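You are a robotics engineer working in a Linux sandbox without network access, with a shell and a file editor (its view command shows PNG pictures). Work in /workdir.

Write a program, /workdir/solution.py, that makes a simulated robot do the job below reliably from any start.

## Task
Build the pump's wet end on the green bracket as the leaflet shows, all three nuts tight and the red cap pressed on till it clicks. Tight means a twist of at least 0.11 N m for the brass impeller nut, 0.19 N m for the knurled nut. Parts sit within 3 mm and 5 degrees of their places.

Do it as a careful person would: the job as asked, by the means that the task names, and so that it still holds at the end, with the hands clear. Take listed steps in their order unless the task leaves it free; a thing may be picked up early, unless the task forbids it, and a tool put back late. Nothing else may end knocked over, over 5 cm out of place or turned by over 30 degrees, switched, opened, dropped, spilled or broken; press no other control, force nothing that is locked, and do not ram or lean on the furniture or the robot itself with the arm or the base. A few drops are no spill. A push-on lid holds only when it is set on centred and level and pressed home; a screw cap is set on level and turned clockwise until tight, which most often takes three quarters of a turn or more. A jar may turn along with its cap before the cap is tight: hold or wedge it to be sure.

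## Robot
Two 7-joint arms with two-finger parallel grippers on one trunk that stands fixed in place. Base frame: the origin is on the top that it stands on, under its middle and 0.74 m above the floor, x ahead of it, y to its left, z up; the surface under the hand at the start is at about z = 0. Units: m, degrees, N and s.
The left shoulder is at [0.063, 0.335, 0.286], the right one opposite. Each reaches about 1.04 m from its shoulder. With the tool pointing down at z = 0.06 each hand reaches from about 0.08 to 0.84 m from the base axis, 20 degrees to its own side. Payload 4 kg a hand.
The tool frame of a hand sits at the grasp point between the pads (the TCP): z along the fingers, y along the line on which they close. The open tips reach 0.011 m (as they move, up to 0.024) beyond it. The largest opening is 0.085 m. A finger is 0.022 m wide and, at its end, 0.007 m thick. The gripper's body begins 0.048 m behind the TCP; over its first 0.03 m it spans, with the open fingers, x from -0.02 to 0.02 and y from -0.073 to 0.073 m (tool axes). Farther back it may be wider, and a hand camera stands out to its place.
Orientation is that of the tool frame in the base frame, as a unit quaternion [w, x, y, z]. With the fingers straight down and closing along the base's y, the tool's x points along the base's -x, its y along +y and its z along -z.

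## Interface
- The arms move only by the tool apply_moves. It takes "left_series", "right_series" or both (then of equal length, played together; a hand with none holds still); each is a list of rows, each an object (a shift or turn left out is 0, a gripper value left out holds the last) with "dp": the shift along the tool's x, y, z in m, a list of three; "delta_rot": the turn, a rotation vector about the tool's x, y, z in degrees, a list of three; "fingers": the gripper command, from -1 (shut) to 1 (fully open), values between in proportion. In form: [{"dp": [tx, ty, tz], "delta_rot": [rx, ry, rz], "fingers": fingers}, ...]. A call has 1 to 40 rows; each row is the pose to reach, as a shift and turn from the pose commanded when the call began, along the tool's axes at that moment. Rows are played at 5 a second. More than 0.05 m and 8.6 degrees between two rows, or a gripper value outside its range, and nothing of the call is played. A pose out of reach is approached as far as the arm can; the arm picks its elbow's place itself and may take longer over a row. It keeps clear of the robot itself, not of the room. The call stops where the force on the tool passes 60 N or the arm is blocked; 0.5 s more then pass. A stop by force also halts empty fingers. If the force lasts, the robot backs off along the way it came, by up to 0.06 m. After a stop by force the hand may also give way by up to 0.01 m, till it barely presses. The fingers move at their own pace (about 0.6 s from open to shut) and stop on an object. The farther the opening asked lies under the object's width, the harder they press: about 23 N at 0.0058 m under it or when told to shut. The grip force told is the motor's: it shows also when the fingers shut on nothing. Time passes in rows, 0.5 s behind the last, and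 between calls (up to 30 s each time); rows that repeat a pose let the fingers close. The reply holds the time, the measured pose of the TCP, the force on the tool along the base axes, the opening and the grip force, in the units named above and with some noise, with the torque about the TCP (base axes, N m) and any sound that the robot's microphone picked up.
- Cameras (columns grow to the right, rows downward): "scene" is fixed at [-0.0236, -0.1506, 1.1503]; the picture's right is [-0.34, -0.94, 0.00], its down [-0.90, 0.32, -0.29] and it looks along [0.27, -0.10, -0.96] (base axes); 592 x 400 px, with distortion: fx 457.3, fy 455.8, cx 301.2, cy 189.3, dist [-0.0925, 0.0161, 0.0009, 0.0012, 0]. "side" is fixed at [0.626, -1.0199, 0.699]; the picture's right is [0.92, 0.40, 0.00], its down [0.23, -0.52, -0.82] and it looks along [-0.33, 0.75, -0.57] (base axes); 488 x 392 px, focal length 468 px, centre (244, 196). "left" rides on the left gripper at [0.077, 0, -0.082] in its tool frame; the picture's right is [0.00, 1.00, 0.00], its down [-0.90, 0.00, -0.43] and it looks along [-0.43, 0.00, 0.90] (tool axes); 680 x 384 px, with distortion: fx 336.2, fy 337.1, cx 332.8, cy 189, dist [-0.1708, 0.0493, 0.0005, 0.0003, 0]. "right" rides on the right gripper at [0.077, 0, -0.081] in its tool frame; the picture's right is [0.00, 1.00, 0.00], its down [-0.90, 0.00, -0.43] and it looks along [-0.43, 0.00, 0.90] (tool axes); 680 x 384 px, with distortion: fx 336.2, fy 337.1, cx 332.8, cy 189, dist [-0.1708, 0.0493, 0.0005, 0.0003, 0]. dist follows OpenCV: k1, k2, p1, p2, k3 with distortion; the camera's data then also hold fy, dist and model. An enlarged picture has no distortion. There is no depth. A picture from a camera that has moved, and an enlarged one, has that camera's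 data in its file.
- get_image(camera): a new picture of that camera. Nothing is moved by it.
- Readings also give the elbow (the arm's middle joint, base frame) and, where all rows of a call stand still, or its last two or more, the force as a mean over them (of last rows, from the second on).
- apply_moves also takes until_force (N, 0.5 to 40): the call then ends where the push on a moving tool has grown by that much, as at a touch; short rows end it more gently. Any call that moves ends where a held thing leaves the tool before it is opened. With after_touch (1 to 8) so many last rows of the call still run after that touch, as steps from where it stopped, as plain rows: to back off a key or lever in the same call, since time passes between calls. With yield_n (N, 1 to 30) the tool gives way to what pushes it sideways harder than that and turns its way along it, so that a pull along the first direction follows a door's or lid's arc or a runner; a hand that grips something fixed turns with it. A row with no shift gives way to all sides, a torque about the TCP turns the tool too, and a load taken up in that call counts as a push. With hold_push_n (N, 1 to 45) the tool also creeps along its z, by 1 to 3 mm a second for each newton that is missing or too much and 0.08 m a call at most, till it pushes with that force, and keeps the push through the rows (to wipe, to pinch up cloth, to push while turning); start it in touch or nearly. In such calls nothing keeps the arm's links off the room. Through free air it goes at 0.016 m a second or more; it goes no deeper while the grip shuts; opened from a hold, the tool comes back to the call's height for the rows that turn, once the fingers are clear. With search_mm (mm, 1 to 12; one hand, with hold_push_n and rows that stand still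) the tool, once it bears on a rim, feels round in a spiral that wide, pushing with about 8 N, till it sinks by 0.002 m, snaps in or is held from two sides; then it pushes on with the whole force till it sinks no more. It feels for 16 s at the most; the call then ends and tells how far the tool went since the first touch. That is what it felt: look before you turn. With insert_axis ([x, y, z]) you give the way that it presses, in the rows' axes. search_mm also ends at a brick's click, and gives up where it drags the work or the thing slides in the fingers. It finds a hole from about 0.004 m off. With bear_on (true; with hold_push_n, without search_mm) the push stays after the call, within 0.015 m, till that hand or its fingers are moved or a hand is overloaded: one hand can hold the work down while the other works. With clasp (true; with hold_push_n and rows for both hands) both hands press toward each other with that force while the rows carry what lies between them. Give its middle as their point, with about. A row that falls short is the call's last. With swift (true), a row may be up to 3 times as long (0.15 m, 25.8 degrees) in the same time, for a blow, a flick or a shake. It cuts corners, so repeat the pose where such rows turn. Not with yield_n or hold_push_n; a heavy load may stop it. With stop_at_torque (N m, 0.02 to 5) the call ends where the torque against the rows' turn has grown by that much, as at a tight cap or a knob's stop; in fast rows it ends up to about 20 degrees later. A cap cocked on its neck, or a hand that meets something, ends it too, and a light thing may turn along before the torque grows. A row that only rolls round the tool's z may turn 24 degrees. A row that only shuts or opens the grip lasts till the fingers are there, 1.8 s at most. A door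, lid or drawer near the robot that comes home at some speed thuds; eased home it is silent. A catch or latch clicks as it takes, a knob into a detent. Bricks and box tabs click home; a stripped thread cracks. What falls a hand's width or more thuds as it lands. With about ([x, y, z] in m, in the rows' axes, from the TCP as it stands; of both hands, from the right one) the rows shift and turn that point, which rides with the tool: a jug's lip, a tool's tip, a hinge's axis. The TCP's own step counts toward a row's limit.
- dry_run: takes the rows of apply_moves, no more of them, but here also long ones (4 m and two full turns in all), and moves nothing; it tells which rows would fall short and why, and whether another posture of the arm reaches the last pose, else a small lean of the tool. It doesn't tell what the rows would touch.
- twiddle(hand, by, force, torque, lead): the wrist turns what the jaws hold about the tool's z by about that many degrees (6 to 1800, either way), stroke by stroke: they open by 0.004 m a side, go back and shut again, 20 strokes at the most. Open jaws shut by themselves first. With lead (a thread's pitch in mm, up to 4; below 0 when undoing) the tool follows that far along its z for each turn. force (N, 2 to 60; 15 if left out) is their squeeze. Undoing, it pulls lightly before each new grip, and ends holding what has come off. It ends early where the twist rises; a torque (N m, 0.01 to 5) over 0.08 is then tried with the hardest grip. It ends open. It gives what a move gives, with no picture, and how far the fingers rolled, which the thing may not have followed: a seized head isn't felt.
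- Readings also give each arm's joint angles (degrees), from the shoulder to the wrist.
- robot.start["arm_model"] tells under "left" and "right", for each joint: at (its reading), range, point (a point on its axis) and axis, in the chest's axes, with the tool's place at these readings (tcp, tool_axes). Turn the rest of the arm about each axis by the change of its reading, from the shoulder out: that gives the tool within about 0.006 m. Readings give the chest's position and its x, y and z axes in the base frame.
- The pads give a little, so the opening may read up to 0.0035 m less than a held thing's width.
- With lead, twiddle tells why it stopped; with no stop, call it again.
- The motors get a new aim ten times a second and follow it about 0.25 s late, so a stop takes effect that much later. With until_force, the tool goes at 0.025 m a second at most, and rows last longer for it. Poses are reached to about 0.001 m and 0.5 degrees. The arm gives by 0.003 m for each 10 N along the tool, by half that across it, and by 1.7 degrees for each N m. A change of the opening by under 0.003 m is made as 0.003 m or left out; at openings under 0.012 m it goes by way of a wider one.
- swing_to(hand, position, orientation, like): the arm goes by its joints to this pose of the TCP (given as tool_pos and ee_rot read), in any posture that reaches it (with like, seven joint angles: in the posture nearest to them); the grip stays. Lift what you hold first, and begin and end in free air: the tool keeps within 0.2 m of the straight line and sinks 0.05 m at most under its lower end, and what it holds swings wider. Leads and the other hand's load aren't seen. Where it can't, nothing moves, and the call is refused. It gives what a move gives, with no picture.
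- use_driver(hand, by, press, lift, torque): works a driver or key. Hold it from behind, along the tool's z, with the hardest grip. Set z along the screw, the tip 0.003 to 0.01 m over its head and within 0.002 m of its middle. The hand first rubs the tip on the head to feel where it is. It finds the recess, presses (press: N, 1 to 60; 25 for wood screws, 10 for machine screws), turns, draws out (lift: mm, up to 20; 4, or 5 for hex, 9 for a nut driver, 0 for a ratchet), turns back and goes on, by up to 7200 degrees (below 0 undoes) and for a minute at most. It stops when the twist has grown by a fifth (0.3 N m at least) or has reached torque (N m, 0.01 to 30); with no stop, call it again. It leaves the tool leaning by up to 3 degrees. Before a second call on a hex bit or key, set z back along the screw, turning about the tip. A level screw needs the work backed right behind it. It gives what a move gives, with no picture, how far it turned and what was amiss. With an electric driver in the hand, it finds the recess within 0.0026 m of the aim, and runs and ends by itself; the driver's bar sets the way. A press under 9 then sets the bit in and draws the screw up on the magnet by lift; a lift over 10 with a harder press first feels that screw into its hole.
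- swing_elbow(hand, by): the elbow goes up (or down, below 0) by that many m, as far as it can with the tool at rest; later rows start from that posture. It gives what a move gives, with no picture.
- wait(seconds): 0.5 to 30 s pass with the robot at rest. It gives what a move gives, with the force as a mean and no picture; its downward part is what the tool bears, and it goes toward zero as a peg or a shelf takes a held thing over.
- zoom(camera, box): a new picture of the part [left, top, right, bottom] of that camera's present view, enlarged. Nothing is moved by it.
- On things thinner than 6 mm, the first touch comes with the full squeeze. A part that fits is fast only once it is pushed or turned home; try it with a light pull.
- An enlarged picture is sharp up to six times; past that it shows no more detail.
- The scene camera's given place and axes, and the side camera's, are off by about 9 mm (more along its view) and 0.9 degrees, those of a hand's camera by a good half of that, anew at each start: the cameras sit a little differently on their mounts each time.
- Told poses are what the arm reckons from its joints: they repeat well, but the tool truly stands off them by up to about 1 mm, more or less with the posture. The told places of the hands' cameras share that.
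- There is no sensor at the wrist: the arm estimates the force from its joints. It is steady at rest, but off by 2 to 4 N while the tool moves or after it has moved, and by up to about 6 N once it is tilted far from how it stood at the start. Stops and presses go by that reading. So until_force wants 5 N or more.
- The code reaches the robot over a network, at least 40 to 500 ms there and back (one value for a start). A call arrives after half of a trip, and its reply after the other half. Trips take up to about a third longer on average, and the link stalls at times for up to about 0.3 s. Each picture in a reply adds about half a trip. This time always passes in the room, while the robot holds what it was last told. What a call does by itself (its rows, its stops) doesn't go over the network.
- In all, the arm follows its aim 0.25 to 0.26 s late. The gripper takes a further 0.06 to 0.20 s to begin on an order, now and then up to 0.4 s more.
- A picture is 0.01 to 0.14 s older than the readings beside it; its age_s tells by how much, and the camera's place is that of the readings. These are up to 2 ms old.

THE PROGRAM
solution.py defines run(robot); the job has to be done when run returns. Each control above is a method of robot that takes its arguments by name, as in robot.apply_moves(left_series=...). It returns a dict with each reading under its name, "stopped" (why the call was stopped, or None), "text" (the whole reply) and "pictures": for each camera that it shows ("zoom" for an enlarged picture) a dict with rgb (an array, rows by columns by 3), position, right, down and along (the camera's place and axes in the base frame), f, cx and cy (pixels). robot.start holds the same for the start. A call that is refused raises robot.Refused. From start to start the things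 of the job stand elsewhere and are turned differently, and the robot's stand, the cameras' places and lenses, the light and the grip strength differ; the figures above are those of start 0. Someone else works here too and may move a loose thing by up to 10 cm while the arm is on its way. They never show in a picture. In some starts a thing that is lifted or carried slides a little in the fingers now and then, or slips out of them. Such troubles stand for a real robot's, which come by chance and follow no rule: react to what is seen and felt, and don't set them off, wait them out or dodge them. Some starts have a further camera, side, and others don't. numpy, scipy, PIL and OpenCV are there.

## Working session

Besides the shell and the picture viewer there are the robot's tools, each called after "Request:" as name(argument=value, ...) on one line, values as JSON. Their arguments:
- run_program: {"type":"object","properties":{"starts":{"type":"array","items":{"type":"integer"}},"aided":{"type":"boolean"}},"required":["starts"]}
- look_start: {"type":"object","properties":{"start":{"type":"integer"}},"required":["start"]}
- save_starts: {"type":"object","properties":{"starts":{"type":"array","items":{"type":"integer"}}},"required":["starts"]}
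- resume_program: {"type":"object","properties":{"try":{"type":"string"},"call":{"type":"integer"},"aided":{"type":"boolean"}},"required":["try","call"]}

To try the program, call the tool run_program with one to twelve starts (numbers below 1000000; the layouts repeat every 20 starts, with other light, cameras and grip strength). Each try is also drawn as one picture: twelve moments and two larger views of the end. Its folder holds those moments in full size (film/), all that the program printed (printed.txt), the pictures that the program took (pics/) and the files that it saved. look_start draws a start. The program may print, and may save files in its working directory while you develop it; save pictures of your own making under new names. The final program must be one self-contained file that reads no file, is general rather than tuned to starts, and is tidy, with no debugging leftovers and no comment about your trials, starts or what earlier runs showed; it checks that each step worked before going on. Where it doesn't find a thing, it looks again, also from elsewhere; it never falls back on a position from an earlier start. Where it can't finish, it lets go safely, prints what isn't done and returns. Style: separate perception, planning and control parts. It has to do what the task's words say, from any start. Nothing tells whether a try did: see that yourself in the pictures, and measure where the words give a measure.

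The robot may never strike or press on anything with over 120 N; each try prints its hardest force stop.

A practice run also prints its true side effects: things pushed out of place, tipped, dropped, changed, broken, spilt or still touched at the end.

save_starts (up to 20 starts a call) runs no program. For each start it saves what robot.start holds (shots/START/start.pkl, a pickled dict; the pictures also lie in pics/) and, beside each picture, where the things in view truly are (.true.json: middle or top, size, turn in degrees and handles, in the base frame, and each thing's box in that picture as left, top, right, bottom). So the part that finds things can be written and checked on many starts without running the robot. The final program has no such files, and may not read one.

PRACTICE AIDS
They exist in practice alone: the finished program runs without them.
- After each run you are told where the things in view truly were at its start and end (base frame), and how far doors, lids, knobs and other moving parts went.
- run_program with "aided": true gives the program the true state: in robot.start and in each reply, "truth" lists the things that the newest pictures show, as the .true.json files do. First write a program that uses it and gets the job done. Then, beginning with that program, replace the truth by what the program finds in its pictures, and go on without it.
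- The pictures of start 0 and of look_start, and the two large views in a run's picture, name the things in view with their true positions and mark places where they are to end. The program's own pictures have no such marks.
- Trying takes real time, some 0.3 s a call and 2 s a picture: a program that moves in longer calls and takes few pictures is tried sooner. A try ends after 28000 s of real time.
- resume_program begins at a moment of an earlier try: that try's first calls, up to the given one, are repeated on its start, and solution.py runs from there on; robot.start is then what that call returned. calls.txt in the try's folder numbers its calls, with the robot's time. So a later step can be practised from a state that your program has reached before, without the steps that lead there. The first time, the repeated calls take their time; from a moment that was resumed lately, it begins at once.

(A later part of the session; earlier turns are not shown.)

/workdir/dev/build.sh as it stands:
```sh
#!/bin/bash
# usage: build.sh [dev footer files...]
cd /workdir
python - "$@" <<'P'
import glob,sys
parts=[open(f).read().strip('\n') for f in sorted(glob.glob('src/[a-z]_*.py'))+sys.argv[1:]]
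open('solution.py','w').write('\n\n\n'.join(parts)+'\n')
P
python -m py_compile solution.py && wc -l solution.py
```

Request:
run_program(starts=[82,83,85,86], aided=true)

```text
start 82: the program ran to its end; ended at 1329 s after 575 calls; force stops 0; side effects: none; picture: runs/037_start82/film.png
truly, at the start (base frame, m): ceramic seal ring middle [0.25, 0.269, 0.005], turned 149.0 degrees; spring seal middle [0.275, 0.184, 0.008], turned -57.0 degrees; steel seal chamber middle [0.163, 0.213, 0.014], turned 46.0 degrees; impeller middle [0.392, 0.12, 0.011], turned -76.0 degrees; impeller middle [0.092, 0.087, 0.011], turned -62.0 degrees; impeller middle [0.235, 0.448, 0.011], turned 100.0 degrees; diffuser ring middle [0.134, -0.138, 0.013], turned -46.0 degrees; diffuser ring middle [0.247, -0.279, 0.013], turned 88.0 degrees; inlet cover middle [0.376, -0.258, 0.027], turned -32.0 degrees; brass impeller nut middle [0.191, -0.064, 0.008], turned 176.0 degrees; knurled nut middle [0.343, -0.061, 0.009], turned -71.0 degrees; knurled nut middle [0.369, -0.38, 0.009], turned -41.0 degrees; red dust cap middle [0.252, -0.148, 0.008], turned 70.0 degrees; leaflet middle [0.574, -0.03, 0.133], turned -88.0 degrees
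truly, at the end (base frame, m): ceramic seal ring middle [0.27, 0.049, 0.038], turned 166.0 degrees; spring seal middle [0.27, 0.05, 0.051], turned -21.0 degrees; steel seal chamber middle [0.271, 0.05, 0.048], turned 61.0 degrees; impeller middle [0.27, 0.05, 0.07], turned -90.0 degrees; impeller middle [0.27, 0.05, 0.092], turned -90.0 degrees; impeller middle [0.27, 0.05, 0.114], turned -32.0 degrees; diffuser ring middle [0.271, 0.05, 0.07], turned -96.0 degrees; diffuser ring middle [0.27, 0.05, 0.092], turned 23.0 degrees; inlet cover middle [0.27, 0.05, 0.129], turned -90.0 degrees; brass impeller nut middle [0.27, 0.05, 0.134], turned -44.0 degrees; knurled nut middle [0.27, -0.002, 0.127], turned 73.0 degrees; knurled nut middle [0.27, 0.102, 0.126], turned -39.0 degrees; red dust cap middle [0.27, 0.05, 0.152], turned 77.0 degrees; leaflet middle [0.574, -0.03, 0.133], turned -88.0 degrees
Trouble with the spring seal: it is no longer as it was.
Trouble with the red cap: the red cap left the fingers.
The wet end is built.
real 930 cpu 49

start 83: the program ran to its end; ended at 1359 s after 604 calls; force stops 0; side effects: none; picture: runs/037_start83/film.png
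truly, at the start (base frame, m): ceramic seal ring middle [0.456, 0.335, 0.005], turned 121.0 degrees; spring seal middle [0.498, 0.442, 0.008], turned -59.0 degrees; steel seal chamber middle [0.248, 0.34, 0.014], turned 121.0 degrees; impeller middle [0.372, 0.327, 0.011], turned -154.0 degrees; impeller middle [0.182, -0.021, 0.011], turned 35.0 degrees; impeller middle [0.453, 0.204, 0.011], turned 61.0 degrees; diffuser ring middle [0.147, 0.238, 0.013], turned -54.0 degrees; diffuser ring middle [0.31, -0.176, 0.013], turned 176.0 degrees; inlet cover middle [0.217, -0.349, 0.027], turned -174.0 degrees; brass impeller nut middle [0.247, -0.076, 0.008], turned -58.0 degrees; knurled nut middle [0.139, -0.213, 0.009], turned -172.0 degrees; knurled nut middle [0.507, -0.121, 0.009], turned 35.0 degrees; red dust cap middle [0.206, 0.152, 0.008], turned 171.0 degrees; leaflet middle [0.62, 0.151, 0.133], turned -90.0 degrees; diffuser carton middle [0.64, 0.63, 0.06], turned -86.0 degrees
truly, at the end (base frame, m): ceramic seal ring middle [0.32, 0.101, 0.038], turned -170.0 degrees; spring seal middle [0.32, 0.1, 0.051], turned -35.0 degrees; steel seal chamber middle [0.321, 0.1, 0.048], turned 90.0 degrees; impeller middle [0.32, 0.1, 0.07], turned 150.0 degrees; impeller middle [0.32, 0.1, 0.092], turned 30.0 degrees; impeller middle [0.32, 0.1, 0.115], turned 88.0 degrees; diffuser ring middle [0.321, 0.1, 0.092], turned -89.0 degrees; diffuser ring middle [0.321, 0.1, 0.07], turned 156.0 degrees; inlet cover middle [0.32, 0.1, 0.129], turned 90.0 degrees; brass impeller nut middle [0.32, 0.1, 0.134], turned -56.0 degrees; knurled nut middle [0.32, 0.048, 0.127], turned 23.0 degrees; knurled nut middle [0.32, 0.152, 0.126], turned -60.0 degrees; red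 dust cap middle [0.32, 0.101, 0.152], turned -174.0 degrees
Trouble with the spring seal: it is no longer as it was.
Trouble with the knurled nut: it is no longer as it was.
The wet end is built.
real 1079 cpu 71

start 85: the program ran to its end; ended at 1303 s after 560 calls; force stops 0; side effects: none; picture: runs/037_start85/film.png
truly, at the start (base frame, m): ceramic seal ring middle [0.099, 0.09, 0.005], turned 103.0 degrees; spring seal middle [0.094, 0.043, 0.008], turned -106.0 degrees; steel seal chamber middle [0.383, 0.271, 0.014], turned 41.0 degrees; impeller middle [0.104, -0.024, 0.011], turned -173.0 degrees; impeller middle [0.243, 0.145, 0.011], turned -22.0 degrees; impeller middle [0.137, 0.168, 0.011], turned 60.0 degrees; diffuser ring middle [0.374, -0.155, 0.013], turned 19.0 degrees; diffuser ring middle [0.091, -0.442, 0.013], turned -130.0 degrees; inlet cover middle [0.238, -0.328, 0.027], turned -54.0 degrees; brass impeller nut middle [0.31, 0.11, 0.008], turned -50.0 degrees; knurled nut middle [0.125, -0.199, 0.009], turned -74.0 degrees; knurled nut middle [0.074, -0.222, 0.009], turned 29.0 degrees; red dust cap middle [0.34, 0.018, 0.008], turned 138.0 degrees; leaflet middle [0.532, -0.03, 0.133], turned -89.0 degrees
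truly, at the end (base frame, m): ceramic seal ring middle [0.22, 0.001, 0.038], turned 106.0 degrees; spring seal middle [0.22, 0.0, 0.051], turned -55.0 degrees; steel seal chamber middle [0.219, 0.0, 0.048], turned -79.0 degrees; impeller middle [0.22, 0.0, 0.114], turned -90.0 degrees; impeller middle [0.22, 0.0, 0.07], turned -31.0 degrees; impeller middle [0.22, 0.0, 0.092], turned 89.0 degrees; diffuser ring middle [0.22, 0.0, 0.071], turned -84.0 degrees; diffuser ring middle [0.22, 0.0, 0.092], turned -23.0 degrees; inlet cover middle [0.22, 0.001, 0.129], turned -90.0 degrees; brass impeller nut middle [0.22, 0.0, 0.134], turned 70.0 degrees; knurled nut middle [0.22, -0.052, 0.127], turned 62.0 degrees; knurled nut middle [0.22, 0.052, 0.126], turned -34.0 degrees; red dust cap middle [0.22, 0.001, 0.152], turned 153.0 degrees
Trouble with the diffuser ring: the diffuser ring left the fingers.
The wet end is built.
real 939 cpu 52

start 86: the program ran to its end; ended at 1161 s after 466 calls; force stops 0; side effects: none; picture: runs/037_start86/film.png
truly, at the start (base frame, m): ceramic seal ring middle [0.27, 0.202, 0.005], turned 166.0 degrees; spring seal middle [0.166, 0.151, 0.008], turned -1.0 degrees; steel seal chamber middle [0.212, 0.093, 0.014], turned -43.0 degrees; impeller middle [0.23, -0.026, 0.011], turned -64.0 degrees; impeller middle [0.052, -0.09, 0.011], turned 121.0 degrees; impeller middle [0.304, 0.007, 0.011], turned 142.0 degrees; diffuser ring middle [0.204, -0.186, 0.013], turned 86.0 degrees; diffuser ring middle [0.469, -0.054, 0.013], turned 78.0 degrees; inlet cover middle [0.692, -0.293, 0.027], turned -19.0 degrees; brass impeller nut middle [0.566, -0.308, 0.008], turned 133.0 degrees; knurled nut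 middle [0.536, -0.127, 0.009], turned 20.0 degrees; knurled nut middle [0.541, -0.42, 0.009], turned 62.0 degrees; red dust cap middle [0.483, -0.253, 0.008], turned 164.0 degrees; leaflet middle [0.579, 0.084, 0.133], turned -45.0 degrees
truly, at the end (base frame, m): ceramic seal ring middle [0.368, -0.127, 0.038], turned 170.0 degrees; spring seal middle [0.367, -0.127, 0.051], turned 12.0 degrees; steel seal chamber middle [0.368, -0.127, 0.048], turned 47.0 degrees; impeller middle [0.368, -0.127, 0.07], turned -105.0 degrees; impeller middle [0.368, -0.127, 0.115], turned 134.0 degrees; impeller middle [0.368, -0.127, 0.092], turned 15.0 degrees; diffuser ring middle [0.368, -0.129, 0.092], turned 90.0 degrees; diffuser ring middle [0.368, -0.128, 0.07], turned 44.0 degrees; inlet cover middle [0.367, -0.128, 0.129], turned 135.0 degrees; brass impeller nut middle [0.368, -0.127, 0.134], turned -150.0 degrees; knurled nut middle [0.331, -0.09, 0.126], turned 15.0 degrees; knurled nut middle [0.405, -0.164, 0.127], turned -46.0 degrees; red dust cap middle [0.367, -0.128, 0.152], turned -116.0 degrees; leaflet middle [0.579, 0.084, 0.133], turned -45.0 degrees
Trouble with the brass nut: it is no longer as it was.
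The wet end is built.
real 893 cpu 42
```

```bash
cd /workdir; grep -a -B2 "no longer" runs/037_*/trace.txt | grep -a -v "#" | cut -c1-200; dev/build.sh dev/dbg.py dev/foot.py tmp/exp2.py
```

```text
runs/037_start82/trace.txt:Trouble with the spring seal: it is no longer as it was.
--
runs/037_start83/trace.txt-  recognise [('sprin', 0.64)] [499.0, 443.0] -> None  | true-est [17.5, 59.5, -0.0] tilt 0
runs/037_start83/trace.txt:Trouble with the spring seal: it is no longer as it was.
--
runs/037_start83/trace.txt-  recognise [('knurl', 0.67)] [508.0, -119.0] -> None  | true-est [-1.1, -1.5, 0.7] tilt 0
runs/037_start83/trace.txt:Trouble with the knurled nut: it is no longer as it was.
--
runs/037_start86/trace.txt-  scan 1 0.2 s; missing {}
runs/037_start86/trace.txt:Trouble with the brass nut: it is no longer as it was.
2497 solution.py
```

Request:
run_program(starts=[82,83,85,86], aided=true)

```text
start 82: the program ran to its end; ended at 432 s after 298 calls; force stops 0; side effects: none; picture: runs/038_start82/film.png
truly, at the start (base frame, m): ceramic seal ring middle [0.25, 0.269, 0.005], turned 149.0 degrees; spring seal middle [0.275, 0.184, 0.008], turned -57.0 degrees; steel seal chamber middle [0.163, 0.213, 0.014], turned 46.0 degrees; impeller middle [0.392, 0.12, 0.011], turned -76.0 degrees; impeller middle [0.092, 0.087, 0.011], turned -62.0 degrees; impeller middle [0.235, 0.448, 0.011], turned 100.0 degrees; diffuser ring middle [0.134, -0.138, 0.013], turned -46.0 degrees; diffuser ring middle [0.247, -0.279, 0.013], turned 88.0 degrees; inlet cover middle [0.376, -0.258, 0.027], turned -32.0 degrees; brass impeller nut middle [0.191, -0.064, 0.008], turned 176.0 degrees; knurled nut middle [0.343, -0.061, 0.009], turned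 -71.0 degrees; knurled nut middle [0.369, -0.38, 0.009], turned -41.0 degrees; red dust cap middle [0.252, -0.148, 0.008], turned 70.0 degrees; leaflet middle [0.574, -0.03, 0.133], turned -88.0 degrees
truly, at the end (base frame, m): ceramic seal ring middle [0.26, 0.163, 0.005], turned 149.0 degrees; spring seal middle [0.416, -0.024, 0.008], turned -15.0 degrees; steel seal chamber middle [0.297, 0.225, 0.014], turned -159.0 degrees; impeller middle [0.381, 0.115, 0.011], turned -84.0 degrees; impeller middle [0.16, 0.085, 0.011], turned -74.0 degrees; impeller middle [0.311, 0.118, 0.021], turned -12.0 degrees; diffuser ring middle [0.142, -0.077, 0.013], turned 10.0 degrees; diffuser ring middle [0.138, -0.204, 0.013], turned 172.0 degrees; inlet cover middle [0.353, -0.075, 0.024], turned -69.0 degrees; brass impeller nut middle [0.095, -0.03, 0.008], turned -95.0 degrees; knurled nut middle [0.345, -0.02, 0.009], turned -53.0 degrees; knurled nut middle [0.395, -0.485, 0.012], turned 175.0 degrees; red dust cap middle [0.124, -0.308, 0.008], turned 28.0 degrees; leaflet middle [0.574, -0.03, 0.133], turned -88.0 degrees
D ceramic [-108.0, 0.0, 177.0] -> [-112.0, -9.0, 5.0] tilt 180 foot 0
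D spring [-35.0, 4.0, 177.0] -> [75.0, 146.0, 8.0] tilt 0 foot 0
D chamber [-109.0, -46.0, 206.0] -> [-174.0, 28.0, 14.0] tilt 180 foot 0
T impeller the impeller left the fingers
D diffuser [100.0, -50.0, 209.0] -> [127.0, -129.0, 13.0] tilt 180 foot 0
D impeller [-27.0, -86.0, 187.0] -> [-64.0, 112.0, 11.0] tilt 0 foot 0
D diffuser [61.0, 11.0, 209.0] -> [254.0, -133.0, 13.0] tilt 0 foot 0
D impeller [-58.0, 40.0, 189.0] -> [-35.0, -111.0, 11.0] tilt 0 foot 0
D brass [3.0, -2.0, 178.0] -> [80.0, -176.0, 8.0] tilt 0 foot 0
D cover [118.0, 53.0, 230.0] -> [126.0, 82.0, 24.0] tilt 108 foot -31
T knurled nut the knurled nut left the fingers
T knurled nut none is to be seen within reach
T red cap it is no longer as it was
real 297 cpu 33

start 83: the program ran to its end; ended at 428 s after 327 calls; force stops 0; side effects: none; picture: runs/038_start83/film.png
truly, at the start (base frame, m): ceramic seal ring middle [0.456, 0.335, 0.005], turned 121.0 degrees; spring seal middle [0.498, 0.442, 0.008], turned -59.0 degrees; steel seal chamber middle [0.248, 0.34, 0.014], turned 121.0 degrees; impeller middle [0.372, 0.327, 0.011], turned -154.0 degrees; impeller middle [0.182, -0.021, 0.011], turned 35.0 degrees; impeller middle [0.453, 0.204, 0.011], turned 61.0 degrees; diffuser ring middle [0.147, 0.238, 0.013], turned -54.0 degrees; diffuser ring middle [0.31, -0.176, 0.013], turned 176.0 degrees; inlet cover middle [0.217, -0.349, 0.027], turned -174.0 degrees; brass impeller nut middle [0.247, -0.076, 0.008], turned -58.0 degrees; knurled nut middle [0.139, -0.213, 0.009], turned -172.0 degrees; knurled nut middle [0.507, -0.121, 0.009], turned 35.0 degrees; red dust cap middle [0.206, 0.152, 0.008], turned 171.0 degrees; leaflet middle [0.62, 0.151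, 0.133], turned -90.0 degrees; diffuser carton middle [0.64, 0.63, 0.06], turned -86.0 degrees
truly, at the end (base frame, m): ceramic seal ring middle [0.355, 0.158, 0.015], turned -32.0 degrees; spring seal middle [0.403, 0.161, 0.008], turned -49.0 degrees; steel seal chamber middle [0.315, 0.107, 0.049], turned 70.0 degrees; impeller middle [0.503, 0.114, 0.014], turned -121.0 degrees; impeller middle [0.03, 0.096, 0.014], turned 38.0 degrees; impeller middle [0.425, 0.16, 0.022], turned 99.0 degrees; diffuser ring middle [0.196, 0.222, 0.013], turned -55.0 degrees; diffuser ring middle [0.223, -0.167, 0.013], turned -128.0 degrees; inlet cover middle [0.421, -0.041, 0.024], turned 169.0 degrees; brass impeller nut middle [0.151, -0.128, 0.008], turned 142.0 degrees; knurled nut middle [0.287, 0.176, 0.022], turned 74.0 degrees; knurled nut middle [0.341, -0.064, 0.012], turned 149.0 degrees; red dust cap middle [0.217, 0.148, 0.008], turned -156.0 degrees; leaflet middle [0.62, 0.151, 0.133], turned -90.0 degrees
D ceramic [-47.0, 50.0, 176.0] -> [-57.0, 34.0, 15.0] tilt 180 foot 10
D spring [-58.0, 71.0, 176.0] -> [-60.0, 82.0, 8.0] tilt 0 foot 0
D chamber [-0.0, 16.0, 204.0] -> [-6.0, -6.0, 49.0] tilt 4 foot 33
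D impeller [-27.0, 17.0, 186.0] -> [-13.0, 182.0, 14.0] tilt 133 foot -16
D diffuser [64.0, 14.0, 209.0] -> [268.0, -97.0, 13.0] tilt 180 foot 0
D impeller [29.0, -22.0, 187.0] -> [5.0, -291.0, 14.0] tilt 133 foot -16
T diffuser ring it is no longer as it was
D impeller [-59.0, 90.0, 155.0] -> [-59.0, 104.0, 22.0] tilt 39 foot -4
D brass [31.0, -5.0, 178.0] -> [229.0, -169.0, 8.0] tilt 90 foot -4
D cover [74.0, 15.0, 207.0] -> [142.0, 100.0, 24.0] tilt 108 foot -33
D knurled [90.0, 40.0, 174.0] -> [165.0, 20.0, 12.0] tilt 90 foot -5
D knurled [-47.0, -6.0, 174.0] -> [-75.0, -34.0, 22.0] tilt 90 foot 6
D red [-42.0, -84.0, 197.0] -> [-48.0, -103.0, 8.0] tilt 0 foot 0
real 301 cpu 32

start 85: the program ran to its end; ended at 443 s after 344 calls; force stops 0; side effects: none; picture: runs/038_start85/film.png
truly, at the start (base frame, m): ceramic seal ring middle [0.099, 0.09, 0.005], turned 103.0 degrees; spring seal middle [0.094, 0.043, 0.008], turned -106.0 degrees; steel seal chamber middle [0.383, 0.271, 0.014], turned 41.0 degrees; impeller middle [0.104, -0.024, 0.011], turned -173.0 degrees; impeller middle [0.243, 0.145, 0.011], turned -22.0 degrees; impeller middle [0.137, 0.168, 0.011], turned 60.0 degrees; diffuser ring middle [0.374, -0.155, 0.013], turned 19.0 degrees; diffuser ring middle [0.091, -0.442, 0.013], turned -130.0 degrees; inlet cover middle [0.238, -0.328, 0.027], turned -54.0 degrees; brass impeller nut middle [0.31, 0.11, 0.008], turned -50.0 degrees; knurled nut middle [0.125, -0.199, 0.009], turned -74.0 degrees; knurled nut middle [0.074, -0.222, 0.009], turned 29.0 degrees; red dust cap middle [0.34, 0.018, 0.008], turned 138.0 degrees; leaflet middle [0.532, -0.03, 0.133], turned -89.0 degrees
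truly, at the end (base frame, m): 
D ceramic [-17.0, -127.0, 308.0] -> [-10.0, -134.0, 5.0] tilt 0 foot 0
D spring [-39.0, -99.0, 147.0] -> [-40.0, -101.0, 8.0] tilt 0 foot 0
D chamber [-15.0, -8.0, 204.0] -> [9.0, 197.0, 14.0] tilt 180 foot 0
D impeller [-115.0, 20.0, 154.0] -> [-116.0, 20.0, 11.0] tilt 0 foot 0
D diffuser [64.0, 88.0, 209.0] -> [121.0, 166.0, 13.0] tilt 0 foot 0
D impeller [1.0, -0.0, 188.0] -> [-104.0, -247.0, 11.0] tilt 0 foot 0
D diffuser [81.0, 69.0, 213.0] -> [55.0, 95.0, 13.0] tilt 180 foot 0
D impeller [6.0, -53.0, 186.0] -> [13.0, -110.0, 11.0] tilt 180 foot 0
D brass [-49.0, 37.0, 177.0] -> [-48.0, 37.0, 18.0] tilt 0 foot 10
D cover [-0.0, -0.0, 229.0] -> [162.0, 23.0, 173.0] tilt 0 foot 146
D knurled [53.0, -8.0, 174.0] -> [200.0, -95.0, 9.0] tilt 0 foot 0
D knurled [-44.0, -66.0, 220.0] -> [223.0, -145.0, 9.0] tilt 0 foot 0
D red [-14.0, 108.0, 81.0] -> [-17.0, 120.0, 8.0] tilt 0 foot 0
real 314 cpu 38

start 86: the program ran to its end; ended at 406 s after 300 calls; force stops 0; side effects: none; picture: runs/038_start86/film.png
truly, at the start (base frame, m): ceramic seal ring middle [0.27, 0.202, 0.005], turned 166.0 degrees; spring seal middle [0.166, 0.151, 0.008], turned -1.0 degrees; steel seal chamber middle [0.212, 0.093, 0.014], turned -43.0 degrees; impeller middle [0.23, -0.026, 0.011], turned -64.0 degrees; impeller middle [0.052, -0.09, 0.011], turned 121.0 degrees; impeller middle [0.304, 0.007, 0.011], turned 142.0 degrees; diffuser ring middle [0.204, -0.186, 0.013], turned 86.0 degrees; diffuser ring middle [0.469, -0.054, 0.013], turned 78.0 degrees; inlet cover middle [0.692, -0.293, 0.027], turned -19.0 degrees; brass impeller nut middle [0.566, -0.308, 0.008], turned 133.0 degrees; knurled nut middle [0.536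, -0.127, 0.009], turned 20.0 degrees; knurled nut middle [0.541, -0.42, 0.009], turned 62.0 degrees; red dust cap middle [0.483, -0.253, 0.008], turned 164.0 degrees; leaflet middle [0.579, 0.084, 0.133], turned -45.0 degrees
truly, at the end (base frame, m): ceramic seal ring middle [0.357, 0.061, 0.005], turned -178.0 degrees; spring seal middle [0.435, -0.009, 0.008], turned -55.0 degrees; steel seal chamber middle [0.398, 0.001, 0.022], turned 100.0 degrees; impeller middle [0.282, -0.052, 0.011], turned -87.0 degrees; impeller middle [0.534, -0.078, 0.011], turned 3.0 degrees; impeller middle [0.335, -0.048, 0.021], turned 123.0 degrees; diffuser ring middle [0.123, -0.145, 0.013], turned 82.0 degrees; diffuser ring middle [0.517, -0.03, 0.013], turned -148.0 degrees; inlet cover middle [0.487, -0.084, 0.024], turned 133.0 degrees; brass impeller nut middle [0.365, 0.085, 0.008], turned -62.0 degrees; knurled nut middle [0.651, -0.214, 0.009], turned 84.0 degrees; knurled nut middle [0.549, -0.414, 0.012], turned -168.0 degrees; red dust cap middle [0.565, -0.328, 0.008], turned -145.0 degrees; leaflet middle [0.58, 0.085, 0.133], turned -45.0 degrees
D ceramic [-23.0, 25.0, 177.0] -> [-141.0, 126.0, 5.0] tilt 0 foot 0
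D spring [-55.0, 32.0, 177.0] -> [-71.0, 44.0, 18.0] tilt 0 foot 10
D chamber [-66.0, 40.0, 204.0] -> [-69.0, 111.0, 22.0] tilt 17 foot -3
D impeller [-113.0, -8.0, 91.0] -> [-113.0, -9.0, 11.0] tilt 0 foot 0
D diffuser [7.0, 39.0, 209.0] -> [40.0, 172.0, 13.0] tilt 180 foot 0
D impeller [-78.0, 33.0, 187.0] -> [-79.0, 32.0, 21.0] tilt 0 foot 10
T diffuser ring it is no longer as it was
D impeller [-99.0, 36.0, 224.0] -> [91.0, 144.0, 11.0] tilt 0 foot 0
D brass [48.0, 17.0, 178.0] -> [-151.0, 147.0, 8.0] tilt 90 foot 0
D cover [72.0, 52.0, 204.0] -> [40.0, 114.0, 24.0] tilt 108 foot -33
D knurled [116.0, -1.0, 174.0] -> [331.0, -76.0, 12.0] tilt 90 foot -4
D knurled [54.0, 93.0, 174.0] -> [262.0, 137.0, 9.0] tilt 180 foot 0
T red cap it is no longer as it was
real 291 cpu 32
```

```bash
cd /workdir; ls; wc -l src/*.py; cat src/a_geometry.py src/b_catalogue.py
```

```text
__pycache__
dev
pics
runs
shots
solution.py
src
start0
tmp
   211 src/a_geometry.py
   261 src/b_catalogue.py
   198 src/c_vision.py
   283 src/d_finding.py
   462 src/e_planning.py
   242 src/f_hands.py
   242 src/g_crew.py
   412 src/h_job.py
  2311 total
"""Builds the pump's wet end on the green bracket, in the order that the leaflet gives.

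The file has five parts: geometry, the catalogue of parts, perception, planning and control.
Lengths are in metres and angles in degrees, unless a name or a comment says otherwise.
"""
from contextlib import suppress
from dataclasses import dataclass, replace
from functools import lru_cache, partial
from itertools import chain, combinations, islice, product, takewhile

import cv2
import numpy as np
from scipy.optimize import least_squares
from scipy.spatial.distance import cdist
from scipy.spatial.transform import Rotation

MM = 0.001
UP = np.array([0.0, 0.0, 1.0])
SIDES = ("left", "right")


# ======================================================================================
# Geometry
# ======================================================================================

def wrap(angle, period=360.0):
    """The equivalent angle that is nearest to zero."""
    return (angle + period / 2) % period - period / 2


def heading(vector):
    return float(np.degrees(np.arctan2(vector[1], vector[0])))


def direction(angle):
    return np.array([np.cos(np.radians(angle)), np.sin(np.radians(angle)), 0.0])


def turn(rotvec):
    """The matrix of a rotation vector in degrees."""
    return cv2.Rodrigues(np.radians(np.asarray(rotvec, float)))[0]


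def rotvec_of(matrix):
    return Rotation.from_matrix(matrix).as_rotvec(degrees=True)


def nearest_rotation(matrix):
    u, _, vt = np.linalg.svd(np.asarray(matrix, float))
    return u @ vt


def length(vector):
    return float(np.linalg.norm(vector))


class Pose:
    """A frame: its origin p and its axes, the columns of R."""

    def __init__(self, p=(0.0, 0.0, 0.0), R=np.eye(3)):
        self.p, self.R = np.array(p, float), np.array(R, float)

    @staticmethod
    def upright(p, yaw=0.0):
        return Pose(p, turn(UP * yaw))

    @staticmethod
    def tool(p, yaw, lean=0.0):
        """A tool that points down, its camera behind it as seen along yaw, leaning about its closing line."""
        return Pose(p, turn(UP * yaw) @ turn([0, 180 + lean, 0]))

    def __matmul__(self, other):
        return Pose(self.p + self.R @ other.p, self.R @ other.R)

    def inverse(self):
        return Pose(-self.R.T @ self.p, self.R.T)

    def out(self, points):
        """Points of this frame, given in its parent."""
        return np.asarray(points, float) @ self.R.T + self.p

    def into(self, points):
        """Points of the parent, given in this frame."""
        return (np.asarray(points, float) - self.p) @ self.R

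    def shifted(self, by):
        return Pose(self.p + by, self.R)

    def at_height(self, z):
        return Pose([self.p[0], self.p[1], z], self.R)

    def nudged(self, step):
        """Moved by three shifts (mm) and three turns (degrees) along its own axes."""
        return self @ Pose(np.asarray(step[:3]) * MM, turn(step[3:6]))

    @property
    def yaw(self):
        return heading(self.R[:, 1]) - 90.0

    @property
    def tilt(self):
        return float(np.degrees(np.arccos(np.clip(self.R[2, 2], -1, 1))))


def box_points(low, high, spacing=np.inf):
    """A grid of points that fills a box; only its corners if no spacing is given."""
    axes = [np.linspace(a, b, max(2, int(np.ceil(abs(b - a) / spacing)) + 1)) for a, b in zip(low, high)]
    return np.stack(np.meshgrid(*axes), -1).reshape(-1, 3)


def box_gaps(points, low, high):
    """About how far each point is outside a box."""
    return np.maximum(low - points, points - high).max(1)


def ring_points(radius, height, count=24):
    return np.array([direction(360 * i / count) * radius + UP * height for i in range(count)])


class Shape:
    """The edges that a thing shows to a camera and the upright tubes that make its body (given in mm)."""

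    def __init__(self):
        self.points, self.tangents = np.zeros((0, 3)), np.zeros((0, 3))
        self.flanks, self.tubes = [], []

    def _add(self, points, tangents):
        self.points = np.vstack([self.points, points * MM])
        self.tangents = np.vstack([self.tangents, tangents])
        return self

    def arc(self, r, z, start, end, at=(0, 0)):
        count = int(np.clip(r * 4, 24, 72) * (end - start) / 360)
        a = np.radians(start + (np.arange(count) + 0.5) * (end - start) / count)
        return self._add(np.c_[at[0] + r * np.cos(a), at[1] + r * np.sin(a), np.full(count, z)],
                         np.c_[-np.sin(a), np.cos(a), np.zeros(count)])

    def circle(self, r, z, at=(0, 0)):
        return self.arc(r, z, 0, 360, at)

    def line(self, a, b, count):
        a, b = np.array(a, float), np.array(b, float)
        share = (np.arange(count)[:, None] + 1) / (count + 1)
        return self._add(a + share * (b - a), np.tile((b - a) / length(b - a), (count, 1)))

    def hexagon(self, across_flats, z, count=6):
        """A regular hexagon with a corner on the x axis."""
        corners = [direction(60 * i) * across_flats / np.sqrt(3) + UP * z for i in range(7)]
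        for a, b in zip(corners, corners[1:]):
            self.line(a, b, count)
        return self

    def flank(self, r, z0, z1, count, at=(0, 0)):
        """The two outlines of an upright cylinder."""
        self.flanks.append((np.array(at) * MM, r * MM, np.linspace(z0, z1, count) * MM))
        return self

    def drum(self, r, z0, z1):
        return self.circle(r, z0).circle(r, z1).flank(r, z0 + 1, z1 - 1, int(z1 - z0))

    def tube(self, inner, outer, z0, z1, at=(0, 0)):
        self.tubes.append(np.array([*at, inner, outer, z0, z1]) * MM)
        return self

    def among(self, others):
        """The same edges, hidden also by other shapes, each given with its upright pose in this one's frame."""
        shape = Shape()
        shape.points, shape.tangents, shape.flanks = self.points, self.tangents, self.flanks
        shape.tubes = self.tubes + [np.r_[pose.out([*tube[:2], 0])[:2], tube[2:4], tube[4:] + pose.p[2]]
                                    for other, pose in others for tube in other.tubes]
        return shape

    def hides(self, points, eye, margin=0.3 * MM):
        """Whether the body stands between each point and the eye."""
        ray = eye - points
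        rise = np.where(np.abs(ray[:, 2]) < 1e-9, 1e-9, ray[:, 2])
        flat = ray[:, :2]
        hidden = np.zeros(len(points), bool)
        for x, y, inner, outer, z0, z1 in self.tubes:
            span = np.clip([(z0 + margin - points[:, 2]) / rise, (z1 - margin - points[:, 2]) / rise], 0, 1)
            first, last = span.min(0), span.max(0)
            start = points[:, :2] - [x, y]
            closest = np.clip(-(start * flat).sum(1) / ((flat ** 2).sum(1) + 1e-12), first, last)
            near, at_first, at_last = (np.linalg.norm(start + flat * t[:, None], axis=1) for t in (closest, first, last))
            in_wall = np.maximum(at_first, at_last) > inner + margin if inner else True
            hidden |= (last > first) & (near < outer - margin) & in_wall
        return hidden

    def edges_seen_from(self, eye):
        points, tangents = [self.points], [self.tangents]
        for at, r, heights in self.flanks:
            toward = eye[:2] - at
            spread = np.degrees(np.arccos(min(1.0, r / max(length(toward), 1e-9))))
            for angle in (heading(toward) - spread, heading(toward) + spread):
                points.append(np.r_[at, 0] + direction(angle) * r + heights[:, None] * UP)
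                tangents.append(np.tile(UP, (len(heights), 1)))
        points, tangents = np.vstack(points), np.vstack(tangents)
        seen = ~self.hides(points, eye)
        return points[seen], tangents[seen]


class TippedShape:
    """A shape that lies in an attitude of its own within an upright frame; an upright tube round it stands for its body."""

    def __init__(self, shape, attitude, radius, height):
        self.shape, self.attitude, self.points = shape, attitude, attitude.out(shape.points)
        self.tubes = [np.array([0, 0, 0, radius, 0, height])]

    def edges_seen_from(self, eye):
        points, tangents = self.shape.edges_seen_from(self.attitude.into(eye))
        return self.attitude.out(points), tangents @ self.attitude.R.T
# ======================================================================================
# Catalogue: the parts, the bracket and the gripper
# ======================================================================================

@dataclass(frozen=True, eq=False)
class Kind:
    """A kind of part. Its frame stands under its middle, at its foot."""
    name: str
    shape: Shape
    rings: tuple         # (radius, height) of the circles that give it away from afar
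    face: tuple          # (radius, height) of a ring on its top that shows its colour
    colour: str
    radius: float
    height: float
    grip_width: float
    grip_level: float    # how far above its foot the finger tips end
    period: float = 0.0  # the turn after which it fits again; 0 if it is round
    mark: Shape = None   # edges that tell it from what looks like it
    mark_worth: float = 0.25  # how much it adds to the score if the mark shows
    dark_foot: bool = False  # whether it stands on a ring of black rubber
    faint: bool = False  # whether it may hardly stand out from the bench
    flats: bool = False  # whether it is taken across the flats of a hexagon
    lean: float = 0.0    # how far a hand has to lean to bring it down past the tip of the shaft
    attitude: Pose = Pose()  # the pose of the part itself in this frame
    waist: float = 0.0   # the point of the part's own axis under which this frame stands

    @property
    def part(self):
        """The kind that it is when it stands upright."""
        return self

    @property
    def lies(self):
        """Whether it lies on its side."""
        return 45 < self.attitude.tilt < 170

    @property
    def pillars(self):
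        """Its body as upright cylinders: x, y, radius and top."""
        return [(x, y, outer, top) for x, y, _, outer, _, top in self.shape.tubes]

    @property
    def hull(self):
        """Points all round its body."""
        return np.vstack([ring_points(outer, z, 12) + [x, y, 0] for x, y, _, outer, *ends in self.shape.tubes for z in ends])


@dataclass(frozen=True, eq=False)
class TippedKind(Kind):
    """A part that has fallen over. Unless it is upside down, its top points along the frame's x."""
    part: Kind = None


def tipped(kind, tilts, waist, width, edges, mark=None, spin=0.0):
    """The part at rest at each of the tilts, showing these edges. It is taken at a waist of this width (both in mm)."""
    for tilt in tilts:
        R = turn([0, tilt, 0]) @ turn(UP * spin)
        hull = (kind.hull - UP * waist * MM) @ R.T
        raised, radius, height = -hull[:, 2].min(), np.linalg.norm(hull[:, :2], axis=1).max(), np.ptp(hull[:, 2])
        attitude = Pose(UP * raised - R[:, 2] * waist * MM, R)
        shape, its_mark = (part and TippedShape(part.among([(kind.shape, Pose())]), attitude, radius, height) for part in (edges, mark))
        lies = tilt < 180
        mark_worth = 0.06 if lies else kind.mark_worth if kind is DIFFUSER else 0.35
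        yield TippedKind(kind.name, shape, (), (), kind.colour, radius, height, width * MM, max(1.5 * MM, raised - 9 * MM),
                         period=360 * lies, mark=its_mark, mark_worth=mark_worth,
                         faint=lies and kind in (CHAMBER, *NUTS), attitude=attitude, waist=waist * MM, part=kind)


def metres(*values):
    return tuple(np.array(values) * MM)


STUD_TOP = 130 * MM
SHAFT_TOP = 136 * MM
INLET_TOP = 156 * MM


def cover_shape():
    shape = Shape().circle(12.7, 54).circle(17, 53.4).circle(30, 13.5).tube(12.7, 17, 0, 54).tube(12.7, 30, 0, 13.5)
    for sign in (1, -1):
        ear = (52 * sign, 0)
        shape.circle(3.7, 16, ear).arc(11, 15.5, 90 - 90 * sign - 115, 90 - 90 * sign + 115, ear)
        shape.tube(3.7, 11, 6, 15.5, ear).tube(0, 9, 6, 14.5, (37 * sign, 0))
        for y in (9, -9):
            shape.line((30 * sign, y, 14.5), (45 * sign, y, 14.5), 6)
    return shape.flank(17, 20, 50, 6)


def casing_flank(shoulder, top):
    """The wall of a casing and the spigot on it."""
    return Shape().drum(30, 0, shoulder).circle(26, 0).circle(25.3, top).circle(22.6, top)


def brass_nut_shape():
    shape = Shape().hexagon(16, 12).hexagon(16, 0).circle(7.4, 14).tube(0, 8, 0, 12).tube(0, 7.4, 12, 14)
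    for i in range(6):
        corner = direction(60 * i) * 16 / np.sqrt(3)
        shape.line(corner, corner + UP * 12, 4)
    return shape


def brass_nut_flank():
    """The nut as it lies on a flat: the edges of its upper half, and its dome."""
    shape = Shape().circle(4, 0).tube(0, 8.6, 0, 12).arc(7, 14.3, 60, 240)
    corners = [direction(angle) * 16 / np.sqrt(3) for angle in (60, 120, 180, 240)]
    for a, b in zip(corners, corners[1:]):
        shape.line(a, b, 7).line(a + UP * 12, b + UP * 12, 7)
    for corner in corners:
        shape.line(corner, corner + UP * 12, 9)
    for side in (direction(60), direction(240)):
        shape.line(side * 7.6 + UP * 12, side * 7 + UP * 14.3, 3).line(side * 7 + UP * 14.3, side * 3.5 + UP * 16.5, 5)
    return shape.line(direction(60) * 3.5 + UP * 16.5, direction(240) * 3.5 + UP * 16.5, 5)


def knurled_nut_shape():
    """The flat lands of its 24 teeth, on the top face, under the chamfer and at the lower end."""
    shape = Shape().tube(0, 11.6, 5, 17).tube(0, 12.3, 5, 16).tube(0, 7.8, 0, 5)
    for r, z in ((11.6, 17), (12.45, 16), (12.45, 5)):
        for tooth in range(0, 360, 15):
            shape.line(direction(tooth - 3.75) * r + UP * z, direction(tooth + 3.75) * r + UP * z, 2)
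    return shape


def knurled_nut_flank():
    """The nut from its side, where the grooves between its teeth show best."""
    shape = Shape().drum(12.3, 5.5, 16.5).drum(7.9, 0, 5).circle(3.3, 0)
    for tooth in range(0, 360, 12):
        shape.line(direction(tooth) * 12.3 + UP * 5, direction(tooth) * 12.3 + UP * 17, 7)
    return shape


def bracket_shape():
    """The bracket on its plate. Its x axis runs through the studs, and the brass outlet points along its -y."""
    shape = Shape().circle(39.3, 33.8).circle(46.3, 12.4).circle(23, 36).circle(3, 136).circle(4, 134.3)
    shape.tube(0, 39.3, 12, 33.8).tube(0, 46.3, 9, 12.4).tube(0, 5.5, 34, 124).tube(0, 4, 124, 134.3)
    corners = [(89.3, 59.3, 9.4), (-89.3, 59.3, 9.4), (-89.3, -59.3, 9.4), (89.3, -59.3, 9.4)]
    for a, b in zip(corners, corners[1:] + corners[:1]):
        shape.line(a, b, 30)
    for stud in ((52, 0), (-52, 0)):
        shape.flank(3, 45, 126, 16, stud).circle(1.9, 130, stud).tube(0, 3, 30, 129, stud).tube(0, 12, 20, 32, stud)
    return shape.flank(4, 126, 134, 5).tube(0, 13, 10, 34, (0, -48))


BRACKET = Kind("bracket", bracket_shape(), metres((39.3, 33.8), (24, 35)), metres(32, 34), "green", 108 * MM, SHAFT_TOP,
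               0, 0, 360)
CERAMIC = Kind("ceramic seal ring",
               Shape().circle(6.5, 8.9).circle(13, 8.7).circle(13, 5).circle(13.1, 0).tube(6.4, 13, 0, 8.9),
               metres((6.5, 8.9), (13, 8.7)), metres(9.8, 9), "plain", 13 * MM, 9 * MM, 26 * MM, 1.5 * MM,
               mark=Shape().circle(6.5, 8.9), dark_foot=True)
SPRING = Kind("spring seal",
              Shape().circle(6.3, 16.5).circle(12, 16.4).circle(11.9, 0).tube(6.3, 11.9, 0, 16.5),
              metres((6.3, 16.5), (12, 16.4)), metres(9.3, 16.5), "plain", 12 * MM, 16.5 * MM, 24 * MM, 2 * MM,
              mark=Shape().circle(6.3, 16.5), dark_foot=True)
CHAMBER = Kind("seal chamber",
               Shape().circle(22.6, 26.8).circle(30, 23.7).circle(30, 0).circle(26, 24).flank(30, 3, 21, 5)
               .tube(26, 30, 0, 23.7).tube(22.6, 25.5, 17.5, 26.8),
               metres((22.6, 26.8), (30, 23.7)), metres(28, 24), "plain", 30 * MM, 27 * MM, 60 * MM, 7 * MM, lean=20)
IMPELLER = Kind("impeller",
                Shape().circle(9.5, 21.7).circle(21.9, 2).hexagon(10.6, 22).tube(5.3, 9.5, 0, 22).tube(5.3, 21.9, 0, 2),
                metres((9.5, 21.7), (21.9, 2)), metres(7.8, 22), "plain", 22 * MM, 22 * MM, 18 * MM, 11.5 * MM, 60,
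                mark=Shape().circle(9.5, 21.7).flank(9.5, 12, 20, 8), flats=True)
DIFFUSER = Kind("diffuser ring",
                Shape().circle(22.6, 24.7).circle(30, 21.9).circle(30, 0).circle(26, 22).circle(11.7, 15.9)
                .flank(30, 3, 19, 5).tube(26, 30, 0, 21.9).tube(22.6, 25.5, 12.5, 24.7),
                metres((30, 21.9), (11.7, 15.9)), metres(28, 22), "plain", 30 * MM, 25 * MM, 60 * MM, 14 * MM,
                mark=Shape().circle(11.7, 15.9).tube(22.6, 25, 0, 24.7))
BRASS_NUT = Kind("brass nut", brass_nut_shape(),
                 metres((7.4, 14), (8.6, 10)), metres(4.5, 15.5), "brass", 9.2 * MM, 16.5 * MM, 16 * MM, 2 * MM, 60,
                 flats=True)
COVER = Kind("inlet cover", cover_shape(),
             metres((12.7, 54), (30, 13.5)), metres(15, 54), "green", 63 * MM, 54 * MM, 34 * MM, 30 * MM, 180)
KNURLED_NUT = Kind("knurled nut", knurled_nut_shape(),
                   metres((11.8, 16.5), (12.2, 5)), metres(7, 17), "plain", 12.5 * MM, 17 * MM, 24.8 * MM, 4.5 * MM, 15,
                   faint=True)
CAP = Kind("red cap",
           Shape().circle(20.2, 14.3).circle(20.3, 0).flank(20.3, 2, 12, 4).tube(0, 20.2, 0, 14.3),
           metres((20.2, 14.3),), metres(12, 15), "red", 20.5 * MM, 15 * MM, 40.5 * MM, 3 * MM)

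PARTS = (CERAMIC, SPRING, CHAMBER, IMPELLER, DIFFUSER, BRASS_NUT, COVER, KNURLED_NUT, CAP)
NUTS = (BRASS_NUT, KNURLED_NUT)
CASINGS = (CHAMBER, DIFFUSER, COVER)  # these are not guided by the shaft, but drop over a low spigot
TIPPED = (*tipped(CERAMIC, (92, 180), 4.5, 26, Shape().drum(13, 0, 8.7).circle(13, 5).circle(6.5, 8.9).circle(6.6, 0)),
          *tipped(SPRING, (90, 180), 8, 24, Shape().drum(11.9, 0, 16.4).circle(11.9, 4).circle(6.3, 16.5).circle(6.3, 0)),
          *tipped(CHAMBER, (90, 180), 12, 60, casing_flank(23.7, 26.8).circle(22.6, 17.5)),
          *tipped(DIFFUSER, (90,), 11, 60, casing_flank(21.9, 24.7).circle(11.7, 15.9).circle(12.9, 12.5).tube(12, 26, 12.5, 15.9)),
          *tipped(DIFFUSER, (180,), 11, 60, Shape().drum(30, 0, 21.9).circle(26, 0).circle(12.9, 12.5), Shape().circle(12.9, 12.5)),
          *tipped(IMPELLER, (90, 133, 180), 2, 44, Shape().circle(21.9, 0).circle(5.7, 0).circle(9.5, 21.7).flank(9.5, 10, 21, 10)),
          *tipped(BRASS_NUT, (90,), 6, 18, brass_nut_flank(), spin=30),
          *tipped(COVER, (108,), 40, 34, cover_shape().circle(30, 0).circle(25.5, 0), spin=90),
          *tipped(KNURLED_NUT, (90,), 10.5, 24.8, knurled_nut_flank(), Shape().drum(7.9, 0, 5)),
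          *tipped(KNURLED_NUT, (180,), 10.5, 24.8, Shape().circle(12, 5).circle(7.8, 0).circle(3.3, 0), Shape().circle(7.8, 0).circle(3.3, 0)),
          *tipped(CAP, (90, 180), 7.5, 40.5, Shape().drum(20.3, 0, 14.5).circle(17.4, 0), Shape().circle(17.4, 0)))


@dataclass(frozen=True, eq=False)
class Step:
    """A step of the leaflet: a part, and its seat in the bracket's frame."""
    kind: Kind
    seat: Pose
    entry: float = SHAFT_TOP  # the height of the tip that the part goes over
    pitch: float = 0.0        # of a nut's thread, in mm
    torque: float = 0.0       # the twist from which a nut counts as tight, in N m
    lead_in: float = 0.0      # how far at least a nut drops over the tip before its thread takes


def seat_at(x, z, yaw=0.0):
    return Pose.upright([x * MM, 0, z * MM], yaw)


STEPS = (Step(CERAMIC, seat_at(0, 34)),
         Step(SPRING, seat_at(0, 43)),
         Step(CHAMBER, seat_at(0, 34)),
         Step(IMPELLER, seat_at(0, 59.5, 30)),
         Step(DIFFUSER, seat_at(0, 58)),
         Step(IMPELLER, seat_at(0, 81.5, 30)),
         Step(DIFFUSER, seat_at(0, 80)),
         Step(IMPELLER, seat_at(0, 103.5, 30)),
         Step(BRASS_NUT, seat_at(0, 125), pitch=1.25, torque=0.11, lead_in=2.2 * MM),
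         Step(COVER, seat_at(0, 102)),
         Step(KNURLED_NUT, seat_at(52, 118), STUD_TOP, pitch=1.0, torque=0.19, lead_in=4.2 * MM),
         Step(KNURLED_NUT, seat_at(-52, 118), STUD_TOP, pitch=1.0, torque=0.19, lead_in=4.2 * MM),
         Step(CAP, seat_at(0, 144), INLET_TOP))
COVER_NUTS = [step for step in STEPS if step.kind is KNURLED_NUT]

# The leaflet's frame stands under its middle, with x along its foot and y toward its back.
LEAFLET_SIZE = np.array([0.42, 0.193, 0.265])
LEAFLET_FOOT = np.array([0, -LEAFLET_SIZE[1] / 2, 0])
LEAFLET_RISE = np.array([0, 0.153, LEAFLET_SIZE[2]])  # from its foot to its top edge
# The wall with its sign rises right behind the leaflet, and cartons may line the wall on both sides, from this corner on.
CARTON_CORNER = np.array([0.37, -0.09, 0.125])
PLATE = np.array([[-0.09, -0.06, -0.012], [0.09, 0.06, 0.012]])  # the bracket's, in its frame

# The robot's own foot, its flange and its slanting post, as upright cylinders (x, y, radius and top), and the plate over the foot.
ROBOT_STAND = ((0, 0, 0.048, 0.11), (-0.09, 0, 0.04, 0.11), *((0.02 - 0.27 * top, 0, 0.028, top) for top in (0.18, 0.28, 0.38, 0.48, 0.6)))
STAND_PLATE = np.array([[-0.09, -0.026, 0.092], [0.075, 0.026, 0.112]])
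FINGER_WIDTH = 22 * MM
WIDEST = 85 * MM
PALM_BEHIND_TCP = 48 * MM
HAND_BOXES = (((-0.02, -0.073, -0.078), (0.02, 0.073, -PALM_BEHIND_TCP)),  # the gripper's knuckles
              ((-0.038, -0.045, -0.15), (0.038, 0.045, -0.078)),           # its body
              ((0.038, -0.03, -0.125), (0.115, 0.03, -0.065)),             # the camera
              ((0.038, -0.055, -0.2), (0.1, 0.055, -0.125)),               # the housing over it
              ((-0.04, -0.04, -0.35), (0.04, 0.04, -0.15)))                # the wrist


def tip_reach(opening):
    """How far the finger tips stand beyond the TCP; they swing back as they open."""
    return float(np.interp(opening, metres(0, 12, 26, 42, 60, 72, 85), metres(24.2, 24.2, 23.7, 22.2, 18.9, 15.7, 11.2)))


def finger_boxes(opening):
    """The pads and their links, as boxes (low corner, high corner) in the tool frame."""
    tip, half, boxes = tip_reach(opening), opening / 2, []
    for x, y0, y1, z0, z1 in ((FINGER_WIDTH / 2, half, half + 8 * MM, tip - 38 * MM, tip),
                              (8 * MM, half + 8 * MM, half + 14 * MM, tip - 38 * MM, tip - 6 * MM),
                              (14 * MM, half, half + 22 * MM, tip - 52 * MM, tip - 32 * MM),
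                              (19 * MM, half, max(half + 30 * MM, 62 * MM), -PALM_BEHIND_TCP, tip - 44 * MM)):
        boxes += [((-x, sign * y0, z0), (x, sign * y1, z1)) for sign in (1, -1)]
    return boxes
```

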